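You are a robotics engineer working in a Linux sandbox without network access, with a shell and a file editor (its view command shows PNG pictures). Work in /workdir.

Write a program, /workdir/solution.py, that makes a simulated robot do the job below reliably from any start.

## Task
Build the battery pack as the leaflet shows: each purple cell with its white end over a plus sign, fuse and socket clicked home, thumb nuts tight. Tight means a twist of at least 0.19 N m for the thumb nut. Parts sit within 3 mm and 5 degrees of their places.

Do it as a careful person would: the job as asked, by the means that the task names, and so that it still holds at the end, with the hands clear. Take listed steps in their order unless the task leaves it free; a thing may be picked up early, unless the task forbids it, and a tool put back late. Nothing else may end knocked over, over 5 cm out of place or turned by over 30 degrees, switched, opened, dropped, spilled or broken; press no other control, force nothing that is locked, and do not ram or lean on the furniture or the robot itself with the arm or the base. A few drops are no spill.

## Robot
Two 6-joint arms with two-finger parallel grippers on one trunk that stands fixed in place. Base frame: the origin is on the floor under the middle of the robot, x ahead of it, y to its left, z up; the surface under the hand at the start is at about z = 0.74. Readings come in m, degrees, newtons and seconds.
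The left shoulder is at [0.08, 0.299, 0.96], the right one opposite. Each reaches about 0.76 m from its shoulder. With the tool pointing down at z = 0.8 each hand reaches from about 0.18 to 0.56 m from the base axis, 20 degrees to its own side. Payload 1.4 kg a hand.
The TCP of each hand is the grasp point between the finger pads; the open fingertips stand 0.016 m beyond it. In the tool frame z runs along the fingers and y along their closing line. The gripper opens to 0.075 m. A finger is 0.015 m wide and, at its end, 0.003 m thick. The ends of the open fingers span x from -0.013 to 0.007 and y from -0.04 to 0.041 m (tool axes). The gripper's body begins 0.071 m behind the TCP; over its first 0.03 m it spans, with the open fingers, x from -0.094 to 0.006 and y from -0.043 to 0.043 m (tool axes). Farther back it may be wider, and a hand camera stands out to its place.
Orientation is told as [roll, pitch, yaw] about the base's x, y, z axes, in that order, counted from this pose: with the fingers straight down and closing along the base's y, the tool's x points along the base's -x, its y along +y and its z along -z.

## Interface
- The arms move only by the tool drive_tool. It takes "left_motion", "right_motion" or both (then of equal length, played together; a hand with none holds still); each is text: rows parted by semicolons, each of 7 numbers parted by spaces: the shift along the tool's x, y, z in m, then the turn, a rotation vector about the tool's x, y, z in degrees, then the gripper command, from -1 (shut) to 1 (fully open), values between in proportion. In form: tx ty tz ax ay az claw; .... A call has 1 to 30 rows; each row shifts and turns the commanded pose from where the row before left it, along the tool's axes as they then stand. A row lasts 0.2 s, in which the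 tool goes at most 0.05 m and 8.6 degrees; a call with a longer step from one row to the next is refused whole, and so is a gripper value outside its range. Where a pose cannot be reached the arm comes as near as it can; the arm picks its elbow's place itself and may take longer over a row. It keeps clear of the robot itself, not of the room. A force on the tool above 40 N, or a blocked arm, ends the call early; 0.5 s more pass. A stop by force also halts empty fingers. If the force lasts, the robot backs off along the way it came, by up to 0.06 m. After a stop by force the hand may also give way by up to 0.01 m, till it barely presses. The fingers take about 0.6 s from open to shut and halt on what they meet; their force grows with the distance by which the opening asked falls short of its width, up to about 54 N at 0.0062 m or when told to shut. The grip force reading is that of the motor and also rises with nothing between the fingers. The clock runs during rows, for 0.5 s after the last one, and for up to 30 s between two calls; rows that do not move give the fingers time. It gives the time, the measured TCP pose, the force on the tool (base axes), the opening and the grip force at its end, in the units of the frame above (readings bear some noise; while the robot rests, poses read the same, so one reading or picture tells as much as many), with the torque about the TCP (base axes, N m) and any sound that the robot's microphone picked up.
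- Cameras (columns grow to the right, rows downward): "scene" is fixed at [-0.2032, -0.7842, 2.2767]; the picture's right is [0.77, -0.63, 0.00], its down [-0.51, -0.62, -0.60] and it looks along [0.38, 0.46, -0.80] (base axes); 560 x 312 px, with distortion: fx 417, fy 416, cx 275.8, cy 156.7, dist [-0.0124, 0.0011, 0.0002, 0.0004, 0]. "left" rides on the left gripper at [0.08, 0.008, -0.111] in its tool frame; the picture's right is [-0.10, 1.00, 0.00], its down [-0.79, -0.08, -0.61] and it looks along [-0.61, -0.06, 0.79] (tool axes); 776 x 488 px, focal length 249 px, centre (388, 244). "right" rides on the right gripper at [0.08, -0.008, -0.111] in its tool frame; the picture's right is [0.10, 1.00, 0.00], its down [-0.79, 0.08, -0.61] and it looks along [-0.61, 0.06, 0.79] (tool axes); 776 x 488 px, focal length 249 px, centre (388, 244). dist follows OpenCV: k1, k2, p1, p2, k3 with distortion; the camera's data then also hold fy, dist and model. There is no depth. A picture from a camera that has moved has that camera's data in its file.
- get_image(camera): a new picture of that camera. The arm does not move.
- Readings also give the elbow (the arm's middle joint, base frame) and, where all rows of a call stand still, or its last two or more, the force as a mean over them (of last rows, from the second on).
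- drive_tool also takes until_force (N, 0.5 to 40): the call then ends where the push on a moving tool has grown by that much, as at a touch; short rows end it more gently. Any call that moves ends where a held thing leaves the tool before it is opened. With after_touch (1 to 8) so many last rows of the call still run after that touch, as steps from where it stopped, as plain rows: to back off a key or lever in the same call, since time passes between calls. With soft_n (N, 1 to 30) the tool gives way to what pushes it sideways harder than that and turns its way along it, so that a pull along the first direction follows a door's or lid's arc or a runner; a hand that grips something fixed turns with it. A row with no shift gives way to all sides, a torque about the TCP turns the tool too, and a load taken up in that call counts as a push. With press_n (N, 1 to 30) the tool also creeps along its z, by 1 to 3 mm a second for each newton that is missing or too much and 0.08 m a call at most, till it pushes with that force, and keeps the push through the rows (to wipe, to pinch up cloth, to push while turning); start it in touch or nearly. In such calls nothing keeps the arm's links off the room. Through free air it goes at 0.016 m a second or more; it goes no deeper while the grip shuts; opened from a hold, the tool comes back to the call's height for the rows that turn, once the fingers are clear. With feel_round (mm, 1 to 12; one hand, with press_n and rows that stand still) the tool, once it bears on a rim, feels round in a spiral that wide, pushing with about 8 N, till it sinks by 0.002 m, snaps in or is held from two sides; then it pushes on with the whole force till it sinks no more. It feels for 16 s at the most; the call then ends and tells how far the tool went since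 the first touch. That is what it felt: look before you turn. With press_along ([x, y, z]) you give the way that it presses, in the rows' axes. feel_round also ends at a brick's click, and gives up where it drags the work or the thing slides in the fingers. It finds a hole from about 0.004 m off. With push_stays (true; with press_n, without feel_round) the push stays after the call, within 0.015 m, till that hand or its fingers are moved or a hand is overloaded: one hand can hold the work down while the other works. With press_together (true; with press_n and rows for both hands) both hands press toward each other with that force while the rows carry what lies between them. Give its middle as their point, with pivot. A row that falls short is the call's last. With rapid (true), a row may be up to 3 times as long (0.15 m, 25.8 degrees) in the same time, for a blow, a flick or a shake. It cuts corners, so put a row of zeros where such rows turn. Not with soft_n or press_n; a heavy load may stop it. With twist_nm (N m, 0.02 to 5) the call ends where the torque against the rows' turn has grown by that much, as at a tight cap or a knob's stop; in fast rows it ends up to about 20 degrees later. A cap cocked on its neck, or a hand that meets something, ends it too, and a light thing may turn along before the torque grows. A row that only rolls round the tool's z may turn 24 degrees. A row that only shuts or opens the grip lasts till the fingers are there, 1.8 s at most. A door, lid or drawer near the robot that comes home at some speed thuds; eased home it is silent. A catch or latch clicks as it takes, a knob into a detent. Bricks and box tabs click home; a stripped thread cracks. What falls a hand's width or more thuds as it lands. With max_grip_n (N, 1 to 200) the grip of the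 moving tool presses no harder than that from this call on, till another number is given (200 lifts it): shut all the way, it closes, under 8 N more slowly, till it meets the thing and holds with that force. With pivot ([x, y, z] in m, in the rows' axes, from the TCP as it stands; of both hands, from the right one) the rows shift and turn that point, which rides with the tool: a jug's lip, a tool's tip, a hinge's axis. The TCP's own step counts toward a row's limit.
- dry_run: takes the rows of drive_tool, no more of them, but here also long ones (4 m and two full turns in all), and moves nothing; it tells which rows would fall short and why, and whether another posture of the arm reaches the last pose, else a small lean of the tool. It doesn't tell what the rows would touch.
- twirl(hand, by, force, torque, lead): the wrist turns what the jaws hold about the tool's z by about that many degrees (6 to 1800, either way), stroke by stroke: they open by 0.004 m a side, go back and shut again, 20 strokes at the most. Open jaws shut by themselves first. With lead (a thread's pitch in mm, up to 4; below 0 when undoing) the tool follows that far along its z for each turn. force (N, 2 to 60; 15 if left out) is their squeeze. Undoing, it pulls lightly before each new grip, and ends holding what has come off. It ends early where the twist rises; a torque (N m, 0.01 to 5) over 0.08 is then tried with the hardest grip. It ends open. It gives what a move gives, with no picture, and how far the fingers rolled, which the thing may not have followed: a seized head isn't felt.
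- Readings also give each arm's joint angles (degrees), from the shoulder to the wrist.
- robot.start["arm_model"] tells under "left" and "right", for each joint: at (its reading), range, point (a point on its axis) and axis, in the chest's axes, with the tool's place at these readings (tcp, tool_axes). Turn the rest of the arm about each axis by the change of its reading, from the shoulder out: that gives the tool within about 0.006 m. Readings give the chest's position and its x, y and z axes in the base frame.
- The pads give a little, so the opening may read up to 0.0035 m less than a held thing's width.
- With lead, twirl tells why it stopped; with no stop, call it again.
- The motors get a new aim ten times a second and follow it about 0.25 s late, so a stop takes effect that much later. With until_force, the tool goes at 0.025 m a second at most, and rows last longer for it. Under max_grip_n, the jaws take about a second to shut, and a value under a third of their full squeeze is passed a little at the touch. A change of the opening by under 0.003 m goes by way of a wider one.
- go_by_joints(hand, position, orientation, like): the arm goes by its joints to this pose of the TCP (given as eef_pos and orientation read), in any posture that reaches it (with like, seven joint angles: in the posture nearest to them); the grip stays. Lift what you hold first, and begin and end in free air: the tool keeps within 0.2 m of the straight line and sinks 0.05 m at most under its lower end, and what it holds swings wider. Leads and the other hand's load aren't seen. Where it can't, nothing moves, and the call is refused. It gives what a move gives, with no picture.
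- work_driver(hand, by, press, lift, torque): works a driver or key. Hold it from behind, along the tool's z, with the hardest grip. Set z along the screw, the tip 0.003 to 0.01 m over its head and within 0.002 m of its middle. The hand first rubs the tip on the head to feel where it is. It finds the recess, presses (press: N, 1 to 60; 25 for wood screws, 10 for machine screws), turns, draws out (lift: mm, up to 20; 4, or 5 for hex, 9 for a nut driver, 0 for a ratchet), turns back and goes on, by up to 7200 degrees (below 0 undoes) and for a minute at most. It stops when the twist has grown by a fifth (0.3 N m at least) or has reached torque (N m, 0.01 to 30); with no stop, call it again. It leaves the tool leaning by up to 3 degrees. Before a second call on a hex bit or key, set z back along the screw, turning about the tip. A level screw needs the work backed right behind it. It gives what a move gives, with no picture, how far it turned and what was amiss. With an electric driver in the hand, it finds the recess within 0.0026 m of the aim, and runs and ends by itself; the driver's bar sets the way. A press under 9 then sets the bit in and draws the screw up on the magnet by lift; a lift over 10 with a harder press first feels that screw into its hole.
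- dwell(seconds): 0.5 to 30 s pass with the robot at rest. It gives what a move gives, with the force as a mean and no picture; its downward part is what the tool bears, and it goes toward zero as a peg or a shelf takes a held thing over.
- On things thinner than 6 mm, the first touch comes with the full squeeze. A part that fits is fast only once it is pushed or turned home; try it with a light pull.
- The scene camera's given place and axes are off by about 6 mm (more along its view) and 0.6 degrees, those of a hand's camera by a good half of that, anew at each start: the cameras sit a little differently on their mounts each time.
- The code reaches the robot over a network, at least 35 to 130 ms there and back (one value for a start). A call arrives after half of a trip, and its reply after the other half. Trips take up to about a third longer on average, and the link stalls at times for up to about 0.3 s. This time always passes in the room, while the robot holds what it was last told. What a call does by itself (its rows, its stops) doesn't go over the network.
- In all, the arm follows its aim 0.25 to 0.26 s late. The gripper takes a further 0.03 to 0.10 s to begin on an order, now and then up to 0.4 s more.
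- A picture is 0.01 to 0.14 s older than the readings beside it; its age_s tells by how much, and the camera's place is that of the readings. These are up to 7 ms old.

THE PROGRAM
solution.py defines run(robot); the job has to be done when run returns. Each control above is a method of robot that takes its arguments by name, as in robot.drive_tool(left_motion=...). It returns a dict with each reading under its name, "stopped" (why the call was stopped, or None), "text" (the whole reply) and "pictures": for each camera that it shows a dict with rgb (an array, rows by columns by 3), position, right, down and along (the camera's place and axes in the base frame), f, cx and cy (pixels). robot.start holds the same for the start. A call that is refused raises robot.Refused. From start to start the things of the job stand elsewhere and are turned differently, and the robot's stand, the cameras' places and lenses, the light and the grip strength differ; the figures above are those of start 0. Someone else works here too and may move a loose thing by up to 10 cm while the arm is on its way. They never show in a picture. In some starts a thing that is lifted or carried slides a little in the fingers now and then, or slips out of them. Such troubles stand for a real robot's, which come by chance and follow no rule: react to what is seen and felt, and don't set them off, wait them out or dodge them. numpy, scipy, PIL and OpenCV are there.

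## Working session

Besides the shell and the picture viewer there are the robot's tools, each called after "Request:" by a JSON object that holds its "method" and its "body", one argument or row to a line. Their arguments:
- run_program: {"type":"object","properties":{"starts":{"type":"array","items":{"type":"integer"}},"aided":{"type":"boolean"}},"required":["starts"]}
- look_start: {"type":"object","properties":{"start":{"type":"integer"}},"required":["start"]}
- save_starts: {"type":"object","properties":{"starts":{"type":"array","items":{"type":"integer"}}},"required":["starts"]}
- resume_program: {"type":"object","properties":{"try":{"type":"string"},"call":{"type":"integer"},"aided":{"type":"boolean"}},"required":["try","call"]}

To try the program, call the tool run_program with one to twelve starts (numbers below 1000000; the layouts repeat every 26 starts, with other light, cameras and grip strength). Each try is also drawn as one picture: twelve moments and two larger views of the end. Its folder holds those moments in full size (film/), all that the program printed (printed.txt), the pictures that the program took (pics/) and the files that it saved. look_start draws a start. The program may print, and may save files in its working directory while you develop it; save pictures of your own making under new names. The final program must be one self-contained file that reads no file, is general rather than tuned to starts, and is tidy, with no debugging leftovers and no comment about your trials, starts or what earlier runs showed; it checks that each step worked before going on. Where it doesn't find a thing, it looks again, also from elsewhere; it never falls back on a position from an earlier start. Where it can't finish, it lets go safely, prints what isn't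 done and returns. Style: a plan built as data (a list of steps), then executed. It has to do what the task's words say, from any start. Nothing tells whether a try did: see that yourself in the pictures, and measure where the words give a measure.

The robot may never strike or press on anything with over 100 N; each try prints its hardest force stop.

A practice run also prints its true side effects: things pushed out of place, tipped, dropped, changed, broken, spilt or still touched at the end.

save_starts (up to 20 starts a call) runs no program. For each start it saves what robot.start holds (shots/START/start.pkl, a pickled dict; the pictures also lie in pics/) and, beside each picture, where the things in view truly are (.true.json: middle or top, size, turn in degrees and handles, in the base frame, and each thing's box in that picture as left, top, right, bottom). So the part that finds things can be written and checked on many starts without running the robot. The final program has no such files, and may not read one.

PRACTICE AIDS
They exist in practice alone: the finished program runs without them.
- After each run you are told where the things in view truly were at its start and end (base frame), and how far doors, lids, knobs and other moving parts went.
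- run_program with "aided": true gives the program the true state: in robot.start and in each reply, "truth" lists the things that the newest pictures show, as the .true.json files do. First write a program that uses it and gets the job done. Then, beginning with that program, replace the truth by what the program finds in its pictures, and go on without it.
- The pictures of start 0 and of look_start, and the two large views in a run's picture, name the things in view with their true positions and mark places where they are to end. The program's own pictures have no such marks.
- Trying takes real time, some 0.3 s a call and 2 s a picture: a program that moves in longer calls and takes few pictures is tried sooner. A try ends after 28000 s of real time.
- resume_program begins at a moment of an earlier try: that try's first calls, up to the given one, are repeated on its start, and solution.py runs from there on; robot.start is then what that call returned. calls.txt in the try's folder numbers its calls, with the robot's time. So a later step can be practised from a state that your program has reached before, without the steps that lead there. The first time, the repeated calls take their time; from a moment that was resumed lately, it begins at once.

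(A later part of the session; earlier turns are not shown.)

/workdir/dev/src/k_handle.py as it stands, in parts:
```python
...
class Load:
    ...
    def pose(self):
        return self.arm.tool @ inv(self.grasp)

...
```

```bash
cd /workdir/dev; cat > lg.sh <<'E'
#!/bin/bash
# lg.sh RUN [from] [to] [level]: compact log; level 0 = steps, 1 = + two-space lines, 2 = all
f=$(ls -d /workdir/runs/$1*| head -1)/log.txt
awk -v a=${2:-0} -v b=${3:-99999} -v l=${4:-1} '{n=$1+0; if ($1 !~ /^[0-9]+$/) {print; next} if (n<a||n>b) next; s=substr($0,length($1)+2); if (l<2 && s ~ /^    / && s !~ /TEXT/) next; if (l<1 && s ~ /^  /) next; print}' $f | sed -E 's/array//g; s/ +/ /g; s/\. / /g; s/\.\]/]/g; s/\[ /[/g; s/-0 /0 /g; s/TEXT (stopped[^|]*)\| \[.stopped[^]]*\]/\1/; s/; the commanded pose[^|]*//; s/stopped in row ([0-9]+) \((.)[a-z]* hand\)/stop r\1\2/; s/the force on the tool changed by as much as was asked/touch/' | cut -c1-${W:-190}
E
chmod +x lg.sh; ./lg.sh 028
```

```text
86 TEXT None | ['taken']
86 TEXT None | ['taken']
86 ===== blue plate t 0 cpu 0
92 match blue plate 0.68 -> [0.67] [-1 0.8 0.9 0 -0.7 0 ]
92 plan first 0.03 last 0.77 direct 2.05
92 move blue plate [534 160 22] left w 5.20 open 19.20 skew 0 cost 0.44 joints [-7 60 45 76 30 92] direct
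103 line-up 4.66 1.71 release [-0.8 0 2.1 -0.1 -3 0 ] 13.20
106 line-up 2.43 1.21 release [-0.8 0 2.1 -0.1 -3 0 ] 13.20
109 line-up 1.00 2.54 release [-0.8 0 2.1 -0.1 -3 0 ] 13.20
127 line-up 3.15 1.46 release [-0.8 0 0.1 -0.1 -3 0 ] 13.20
130 line-up 2.66 1.81 release [-0.8 0 0.1 -0.1 -3 0 ] 13.20
133 line-up 1.56 4.88 release [-0.8 0 0.1 -0.1 -3 0 ] 13.20
138 line-up 1.96 4.29 release [-0.8 0 0.1 -0.1 -3 0 ] 13.20
158 line-up 1.89 1.65 release [-0.8 0 0.1 -0.1 -3 0 ] 13.20
163 line-up 1.80 1.73 release [-0.8 0 0.1 -0.1 -3 0 ] 13.20
180 TROUBLE the blue plate does not go in
187 plan first 1.23 last 0.77 direct 2.65
187 move blue plate [555 -25 16] left w 5.20 open 19.20 skew 0 cost 1.04 joints [-27 70 27 63 24 47] direct
200 line-up 4.14 6.49 release [-0.8 0 2.1 -0.1 -3 0 ] 13.20
205 line-up 1.31 1.93 release [-0.8 0 2.1 -0.1 -3 0 ] 13.20
223 line-up 5.68 2.16 release [-0.8 0 2.1 -0.1 -3 0 ] 13.20
228 line-up 2.10 0.72 release [-0.8 0 2.1 -0.1 -3 0 ] 13.20
248 line-up 3.74 6.50 release [-0.8 0 0.1 -0.1 -3 0 ] 13.20
251 line-up 1.58 4.05 release [-0.8 0 0.1 -0.1 -3 0 ] 13.20
268 TROUBLE the blue plate does not go in
275 plan first 0.48 last 0.77 direct 1.31
275 move blue plate [235 -60 16] right w 5.20 open 19.20 skew 0 cost 0.28 joints [55 20 117 33 -3 -20] direct
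288 line-up 1.80 1.57 release [0 0 2 0 0 0] 13.20
291 line-up 1.30 2.55 release [0 0 2 0 0 0] 13.20
300 inserted 3.25 [0.9 0.6 2.7 -0.4 -0.7 0.1]
303 seat 0.30 miss 0.53 1.12 [0.4 0 1.1 0 0 -0.1]
309 match blue plate 0.67 -> [0.62] [-0.6 -0.4 -4.2 0.5 -0.2 -0.2]
309 seat 0.62 miss 0.85 0.76 [0.3 0.3 0.5 0.1 -0.8 -0.1]
309 truth (([505., -92., 26]), -90.0, 0) seat [498.4 -101.2 25.6]
309 ===== red plate t 375 cpu 18
316 match red plate 0.74 -> [0.89] [-1.2 0.4 0.4 -0.2 -0.8 0 ]
316 plan first 0.03 last 0.77 direct 1.22
316 move red plate [491 168 21] left w 5.20 open 19.20 skew 0 cost 0.11 joints [-13 48 68 63 15 85] direct
327 line-up 2.65 2.12 release [0 0 2 0 0 0] 13.20
330 line-up 1.51 0.97 release [0 0 2 0 0 0] 13.20
349 line-up 4.77 2.70 release [0 0 2 0 0 0] 13.20
352 line-up 0.50 2.65 release [0 0 2 0 0 0] 13.20
371 line-up 3.08 5.16 release [0 0 4 0 0 0] 13.20
374 line-up 3.63 2.19 release [0 0 2 0 0 0] 13.20
379 line-up 3.55 4.37 release [0 0 2 0 0 0] 13.20
382 line-up 0.89 2.41 release [0 0 2 0 0 0] 13.20
398 TROUBLE the red plate does not go in
405 plan first 0.46 last 0.77 direct 1.37
405 move red plate [240 30 16] left w 5.20 open 19.20 skew 0 cost 0.26 joints [-53 19 118 29 7 22] direct
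416 line-up 5.32 1.48 release [0 0 2 0 0 0] 13.20
421 line-up 0.70 0.34 release [0 0 2 0 0 0] 13.20
440 line-up 4.73 0.79 release [0 0 2 0 0 0] 13.20
445 line-up 2.28 2.62 release [0 0 2 0 0 0] 13.20
448 line-up 0.85 0.28 release [0 0 0 0 0 0] 13.20
467 line-up 1.61 2.14 release [0 0 2 0 0 0] 13.20
470 line-up 1.64 2.33 release [0 0 2 0 0 0] 13.20
486 TROUBLE the red plate does not go in
493 plan first 0.43 last 0.77 direct 1.68
493 move red plate [230 85 16] left w 5.20 open 19.20 skew 0 cost 0.12 joints [-47 12 128 29 11 42] direct
504 line-up 10.04 2.15 release [0 0 0 0 0 0] 13.20
509 line-up 2.48 2.30 release [0 0 0 0 0 0] 13.20
514 line-up 3.50 2.17 release [0 0 0 0 0 0] 13.20
517 line-up 0.78 1.86 release [0 0 0 0 0 0] 13.20
535 line-up 2.98 2.40 release [0 0 0 0 0 0] 13.20
538 line-up 0.75 3.20 release [0 0 0 0 0 0] 13.20
557 line-up 2.01 4.04 release [0 0 0 0 0 0] 13.20
562 line-up 3.94 12.57 release [0 0 0 0 0 0] 13.20
567 line-up 1.33 2.62 release [0 0 0 0 0 0] 13.20
579 inserted 4.38 [-0.6 1.2 4.1 0.2 0 -0.4]
582 seat 0.61 miss 0.74 1.19 [0.1 -0.1 0.6 0.3 1 -0.2]
582 truth (([433., -94., 26]), -90.0, 0) seat [425.2 -99.8 25.6]
582 ===== cell 1 t 912 cpu 41
582 plan first 0.12 last 3.68 direct 4.19
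582 move cell [376 97 13] right w 18.40 open 32.40 skew 0.00 cost 0.12 joints [52 63 43 62 11 52] direct
596 line-up 1.49 0.64 release [-0.1 -4 8.5 0 0 0 ] 22.80
599 line-up 0.73 0.34 release [-0.1 -4 8.5 0 0 0 ] 22.80
610 inserted 13.05 [1.4 1 4.4 1 14.7 2.1]
614 line-up 1.80 3.10 release [-0.1 -4 8.5 0 0 0 ] 22.80
617 line-up 0.78 1.15 release [-0.1 -4 8.5 0 0 0 ] 22.80
631 line-up 1.35 0.86 release [-0.1 -4 8.5 0 0 0 ] 22.80
634 line-up 1.78 0.18 release [-0.1 -4 8.5 0 0 0 ] 22.80
637 line-up 1.38 0.52 release [-0.1 -4 8.5 0 0 0 ] 22.80
648 TROUBLE the cell 1 does not go in
655 plan first 0.96 last 3.68 direct 4.29
655 move cell [555 -120 9] right w 18.40 open 32.40 skew 0 cost 0.11 joints [25 65 39 61 -1 -51] direct
668 line-up 3.63 0.24 release [-0.1 -4 8.5 0 0 0 ] 22.80
671 line-up 0.99 1.36 release [-0.1 -4 8.5 0 0 0 ] 22.80
684 line-up 2.94 0.56 release [-0.1 -4 8.5 0 0 0 ] 22.80
687 line-up 0.96 0.79 release [-0.1 -4 8.5 0 0 0 ] 22.80
695 inserted 1.40 [0.9 2.7 1.3 0 -0.1 -0.1]
698 seat 0.78 miss 1.13 0.92 [0.2 -0.6 -0.9 0 0 0.8]
698 truth (([469., -17., 19]), -90.0, 24) seat [463.3 -22.8 18.8]
698 ===== bar t 1211 cpu 81
705 match bar 0.57 -> [0.79] [0.7 -2.5 -0.4 2.4 0.5 0.1]
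705 plan first 0.00 last 0.00 direct 0.00
705 move bar [261 -425 11] right w 20 open 34.00 skew 0.00 cost 0.00 joints [-42 21 125 32 -3 56] direct
717 line-up 4.70 3.92 release [0 0 0 0 0 -0] 28.00
720 line-up 3.28 0.42 release [0 0 0 0 0 -0] 28.00
723 line-up 0.90 0.54 release [0 0 0 0 0 -0] 28.00
726 inserted 6.08 [0.2 -0.1 4 -1.2 -0.4 0.2]
731 inserted 5.34 [0.6 0.6 3.3 -1.2 -0.7 0 ]
736 inserted 4.15 [0.6 0.8 3.2 -0.5 -0.1 0.1]
739 seat 0.27 miss 0.31 0.27 [0.1 0 -0.3 0 0 0.2]
745 match bar 0.79 -> [0.55, 0.56] [-0.1 -1.2 -0.1 0.1 -2.7 -0.6]
745 seat 0.56 miss 1.75 4.23 [0.4 -0.4 3.1 -0.5 -2.8 -0.5]
753 stop r8r: touch
753 pressed [-0.2 0.8 -0.7] [-2.6 -1.8 0.7]
755 seat 0.59 miss 0.71 5.82 [-0.1 0.5 2.9 1.4 -2.7 0 ]
762 match bar 0.56 -> [0.45, 0.44, 0.51, 0.39, 0.34, 0.58] [11.1 -2.6 -24 1 -0.4 -178.4]
762 seat 0.58 miss 12.50 21.50 [11.5 -3 -20.9 0.2 2.1 0.2]
762 TROUBLE the bar does not sit in its place
762 plan first inf last 0.00 direct inf
762 TROUBLE the bar can't be reached
768 match bar 0.58 -> [0.57] [-0.3 0.2 0.9 -0.2 -2.1 -0.3]
768 plan first inf last 0.00 direct inf
768 TROUBLE the bar can't be reached
774 match bar 0.57 -> [0.57] [-7.8 3.3 12.6 -1.3 1.5 -0.8]
774 plan first 0.22 last 0.00 direct 0.22
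774 move bar [465 -98 28] right w 20 open 34.00 skew 0.00 cost 0.22 joints [33 58 51 71 0 -58] direct
777 TROUBLE the bar is not where it was
787 match bar 0.30 -> [0.11, 0.17, 0.06, 0.04, 0.05, 0.33, 0.4] [-6.3 12.5 12.3 5.3 5.2 177.5]
793 match bar 0.40 -> [0.31, 0.28, 0.31, 0.29, 0.54, 0.3, 0.36] [7 -28.7 -10.5 5.2 -1.4 2.9]
793 plan first 0.24 last 0.00 direct 0.38
793 move bar [466 -114 30] right w 20 open 34.00 skew 0.00 cost 0.35 joints [16 44 78 52 -11 105] direct
797 TROUBLE the bar is not where it was
807 match bar 0.37 -> [0.11, 0.09, 0.12, 0.06, 0.11, 0.0, 0.17] [-73 106.6 -18.9 -4 3.6 31.9]
856 match bar 0.17 -> [0.12, 0.13, 0.14, 0.11, 0.1, 0.3, 0.38] [-0.6 -3.6 5.4 7 -4.1 175.5]
856 TROUBLE the bar is not to be found
903 match bar 0.00 -> [0.0, 0.08, 0.3, 0.05, 0.03, 0.1, 0.26] [62.8 254.1 -26.1 -0.3 -4.8 -9.7]
903 TROUBLE the bar is not to be found
952 match bar 0.00 -> [0.06, 0.05, 0.06, 0.12, 0.41, 0.01, 0.12] [31.6 314.4 -28.1 0 0 -9.6]
959 match bar 0.41 -> [0.2, 0.1, 0.11, 0.07, 0.06, 0.04, 0.25] [-65.4 -32.5 3.2 -107.3 43.8 118.4]
959 TROUBLE the bar is not to be found
1008 match bar 0.00 -> [0.12, 0.13, 0.03, 0.11, 0.36, 0.06, 0.36] [73.1 293.5 -28.5 0.1 -1.1 -9.7]
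1008 TROUBLE the bar is not to be found
1055 match bar 0.00 -> [0.07, 0.06, 0.02, 0.1, 0.02, 0.07, 0.14] [-276.5 252.3 -30.9 -3.5 -1.3 -151.6]
1055 TROUBLE the bar is not to be found
1102 match bar 0.00 -> [0.06, 0.06, 0.02, 0.07, 0.1, 0.12, 0.11] [-72.8 -612.8 -24.4 17.6 -14 81.5]
1102 TROUBLE the bar is not to be found
1151 match bar 0.00 -> [0.13, 0.14, 0.1, 0.29, 0.08, 0.17, 0.38] [61.8 238.1 -27.6 0.5 6.1 -9.8]
1151 TROUBLE the bar is not to be found
1151 Traceback (most recent call last):
 File "/workdir/dev/main.py", line 27, in run
 checkpoint(w,seat.name);w.fill(seat);log('truth',truth(R,seat.kind,seat.place),'seat',seat.place)
 ~~~~~~^^^^^^
 File "/workdir/dev/src/l_job.py", line 163, in fill
 raise Stuck("the %s could not be put in" % seat.name)
g_scene.Stuck: the bar could not be put in

1151 ===== end t 1777 cpu 181
1151 mem 250
```

```bash
cd /workdir/dev; ls -la . src; wc -l src/*; cat lg.sh; cat main.py
```

```text
.:
total 136268
drwxr-xr-x 5 agent agent      4096 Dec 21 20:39 .
drwxr-xr-x 8 agent agent      4096 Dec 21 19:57 ..
drwxr-xr-x 2 agent agent      4096 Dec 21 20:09 __pycache__
-rw-r--r-- 1 agent agent      1018 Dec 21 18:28 b1.py
-rw-r--r-- 1 agent agent       959 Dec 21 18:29 b2.py
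-rw-r--r-- 1 agent agent       750 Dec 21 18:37 b3.py
-rw-r--r-- 1 agent agent      5511 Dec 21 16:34 ba.py
-rw-r--r-- 1 agent agent       472 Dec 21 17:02 c0.py
-rw-r--r-- 1 agent agent      2366 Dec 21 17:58 c2.py
-rw-r--r-- 1 agent agent      2136 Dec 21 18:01 cl.py
-rw-r--r-- 1 agent agent      1617 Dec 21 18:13 dv.py
-rw-r--r-- 1 agent agent       421 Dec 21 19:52 ed.py
-rw-r--r-- 1 agent agent      3075 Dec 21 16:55 ffit.py
-rw-r--r-- 1 agent agent      2644 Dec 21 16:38 fit1.py
-rw-r--r-- 1 agent agent      2518 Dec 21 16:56 fit2.py
-rw-r--r-- 1 agent agent       367 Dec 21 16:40 fixba.py
-rw-r--r-- 1 agent agent      1647 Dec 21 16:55 ftri.py
-rw-r--r-- 1 agent agent       890 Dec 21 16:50 gr.py
-rw-r--r-- 1 agent agent     13251 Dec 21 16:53 h.pkl
-rw-r--r-- 1 agent agent      1865 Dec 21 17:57 h2.pkl
-rw-r--r-- 1 agent agent      3070 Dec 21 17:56 h2.py
-rw-r--r-- 1 agent agent      4895 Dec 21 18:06 hfit.py
-rw-r--r-- 1 agent agent      1494 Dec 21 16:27 kin.py
-rwxr-xr-x 1 agent agent       674 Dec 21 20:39 lg.sh
-rw-r--r-- 1 agent agent      2307 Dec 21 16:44 lib0.py
-rw-r--r-- 1 agent agent      1310 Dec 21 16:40 look.py
-rw-r--r-- 1 agent agent       806 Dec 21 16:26 m.py
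-rw-r--r-- 1 agent agent      1803 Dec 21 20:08 main.py
-rw-r--r-- 1 agent agent       158 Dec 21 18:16 mo.py
-rw-r--r-- 1 agent agent       742 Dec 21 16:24 mont.py
-rw-r--r-- 1 agent agent       919 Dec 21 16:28 ortho.py
-rw-r--r-- 1 agent agent      1021 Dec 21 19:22 p1.py
-rw-r--r-- 1 agent agent       852 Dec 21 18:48 p2.py
-rw-r--r-- 1 agent agent      1925 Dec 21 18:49 p3.py
-rw-r--r-- 1 agent agent      4509 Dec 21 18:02 pm.py
-rw-r--r-- 1 agent agent       345 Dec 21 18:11 q.py
-rw-r--r-- 1 agent agent      2391 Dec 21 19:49 rec.py
-rw-r--r-- 1 agent agent       468 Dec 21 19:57 resume.json
-rw-r--r-- 1 agent agent       956 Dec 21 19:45 rp.py
-rw-r--r-- 1 agent agent       615 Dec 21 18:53 rs.py
-rw-r--r-- 1 agent agent       716 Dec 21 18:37 s1.py
-rw-r--r-- 1 agent agent      1508 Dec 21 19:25 s2.py
-rw-r--r-- 1 agent agent       519 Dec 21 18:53 sh.py
drwxr-xr-x 3 agent agent      4096 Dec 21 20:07 src
drwxr-xr-x 3 agent agent      4096 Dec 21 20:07 src_v1
-rw-r--r-- 1 agent agent  14000260 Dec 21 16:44 sw.pkl
-rw-r--r-- 1 agent agent      2161 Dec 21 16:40 sweep.py
-rw-r--r-- 1 agent agent      1456 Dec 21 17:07 t1.py
-rw-r--r-- 1 agent agent      1605 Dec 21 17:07 t2.py
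-rw-r--r-- 1 agent agent       937 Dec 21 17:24 t3.py
-rw-r--r-- 1 agent agent       832 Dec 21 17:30 t4.py
-rw-r--r-- 1 agent agent      1769 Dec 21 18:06 t5.py
-rw-r--r-- 1 agent agent      3763 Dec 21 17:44 t6.py
-rw-r--r-- 1 agent agent      1871 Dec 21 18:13 tf.py
-rw-r--r-- 1 agent agent      2506 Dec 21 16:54 tomo.py
-rw-r--r-- 1 agent agent       563 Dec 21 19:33 tt.py
-rw-r--r-- 1 agent agent 125235945 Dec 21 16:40 v5.pkl
-rw-r--r-- 1 agent agent      3012 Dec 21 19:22 wrap.py
-rw-r--r-- 1 agent agent       834 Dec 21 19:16 x1.py
-rw-r--r-- 1 agent agent      1677 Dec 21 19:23 x2.py
-rw-r--r-- 1 agent agent      1953 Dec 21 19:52 x3.py
-rw-r--r-- 1 agent agent      2211 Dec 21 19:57 x4.py
-rw-r--r-- 1 agent agent      1284 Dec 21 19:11 y1.py
-rw-r--r-- 1 agent agent       688 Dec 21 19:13 y2.py
-rw-r--r-- 1 agent agent      1100 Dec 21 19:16 y3.py
-rw-r--r-- 1 agent agent       878 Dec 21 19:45 y4.py
-rw-r--r-- 1 agent agent       585 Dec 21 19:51 y5.py
-rw-r--r-- 1 agent agent       822 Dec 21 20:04 y6.py

src:
total 164
drwxr-xr-x 3 agent agent  4096 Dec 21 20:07 .
drwxr-xr-x 5 agent agent  4096 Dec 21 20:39 ..
drwxr-xr-x 2 agent agent  4096 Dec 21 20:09 __pycache__
-rw-r--r-- 1 agent agent  8753 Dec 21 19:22 a_geom.py
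-rw-r--r-- 1 agent agent  4278 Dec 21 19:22 b_arm.py
-rw-r--r-- 1 agent agent 19003 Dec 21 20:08 c_vision.py
-rw-r--r-- 1 agent agent  8759 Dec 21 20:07 d_hand.py
-rw-r--r-- 1 agent agent 10643 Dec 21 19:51 e_parts.py
-rw-r--r-- 1 agent agent  6943 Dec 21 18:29 f_calib.py
-rw-r--r-- 1 agent agent  7216 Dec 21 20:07 g_scene.py
-rw-r--r-- 1 agent agent  6507 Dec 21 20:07 h_find.py
-rw-r--r-- 1 agent agent  6822 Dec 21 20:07 i_survey.py
-rw-r--r-- 1 agent agent 15707 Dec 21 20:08 j_plan.py
-rw-r--r-- 1 agent agent 26299 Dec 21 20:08 k_handle.py
-rw-r--r-- 1 agent agent  9037 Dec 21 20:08 l_job.py
      0 src/__pycache__
    215 src/a_geom.py
     84 src/b_arm.py
    347 src/c_vision.py
    169 src/d_hand.py
    183 src/e_parts.py
    138 src/f_calib.py
    137 src/g_scene.py
    125 src/h_find.py
    123 src/i_survey.py
    289 src/j_plan.py
    486 src/k_handle.py
    179 src/l_job.py
   2475 total
#!/bin/bash
# lg.sh RUN [from] [to] [level]: compact log; level 0 = steps, 1 = + two-space lines, 2 = all
f=$(ls -d /workdir/runs/$1*| head -1)/log.txt
awk -v a=${2:-0} -v b=${3:-99999} -v l=${4:-1} '{n=$1+0; if ($1 !~ /^[0-9]+$/) {print; next} if (n<a||n>b) next; s=substr($0,length($1)+2); if (l<2 && s ~ /^    / && s !~ /TEXT/) next; if (l<1 && s ~ /^  /) next; print}' $f | sed -E 's/array//g; s/ +/ /g; s/\. / /g; s/\.\]/]/g; s/\[ /[/g; s/-0 /0 /g; s/TEXT (stopped[^|]*)\| \[.stopped[^]]*\]/\1/; s/; the commanded pose[^|]*//; s/stopped in row ([0-9]+) \((.)[a-z]* hand\)/stop r\1\2/; s/the force on the tool changed by as much as was asked/touch/' | cut -c1-${W:-190}
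"""dev runner: the job with checkpoints, truth in the log, and resuming"""
from s2 import *
from l_job import *
def truth(R,kind,near):
    key={'lid':'lid','bar':'bar','blue plate':'plate','red plate':'plate'}.get(kind.name,kind.name)
    T=[(np.array(t['centre'])*1e3-[0,0,740],t.get('yaw'),t.get('tilt')) for t in (R.truth or []) if key in t['name']]
    return min(T,key=lambda t:np.linalg.norm(t[0]-near),default=None)
def start(robot):
    n=0;path=None
    if robot.start['clock']>1:
        R=json.load(open('/workdir/dev/resume.json'));path=min(list(R)[::-1],key=lambda f:round(abs(R[f]-robot.start["clock"]),1));n=int(path.split('ck_')[1].split('_')[0])
    robot=Recorder(robot,n);install(robot)
    if not path: w=Assembler(robot);w.plus=w.survey();w.views=None;log('plus',w.plus);return w
    w=load_state(path,robot);w.__class__=Assembler
    for k,v in dict(placed=[],current=None,searches=0,heard=0,plus=PLUS_SIDES).items(): w.__dict__.setdefault(k,v)
    for t in w.scene.things: t.__dict__.setdefault('failures',0);t.__dict__.setdefault('sure',t.score>.75 and t.kind not in(FUSE,SOCKET,BOARD))
    for a in w.arms: a.robot=robot;a.read(robot.start)
    return w
def run(robot,skip=(),last=99):
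    w=start(robot);R=w.arms[0].robot
    try:
        plan=[s for s in build_plan(w.housing.pose,w.plus)]
        w.step=getattr(w,'step',0)
        while w.step<min(len(plan),last):
            seat=plan[w.step]
            if w.step not in skip:
                checkpoint(w,seat.name);w.fill(seat);log('truth',truth(R,seat.kind,seat.place),'seat',seat.place)
            w.step+=1
        w.park();print('done')
    except Exception: log(traceback.format_exc());print(traceback.format_exc()[-300:])
    checkpoint(w,'end');import resource;log('mem',resource.getrusage(0).ru_maxrss//1000)wc: src/__pycache__: Is a directory
```

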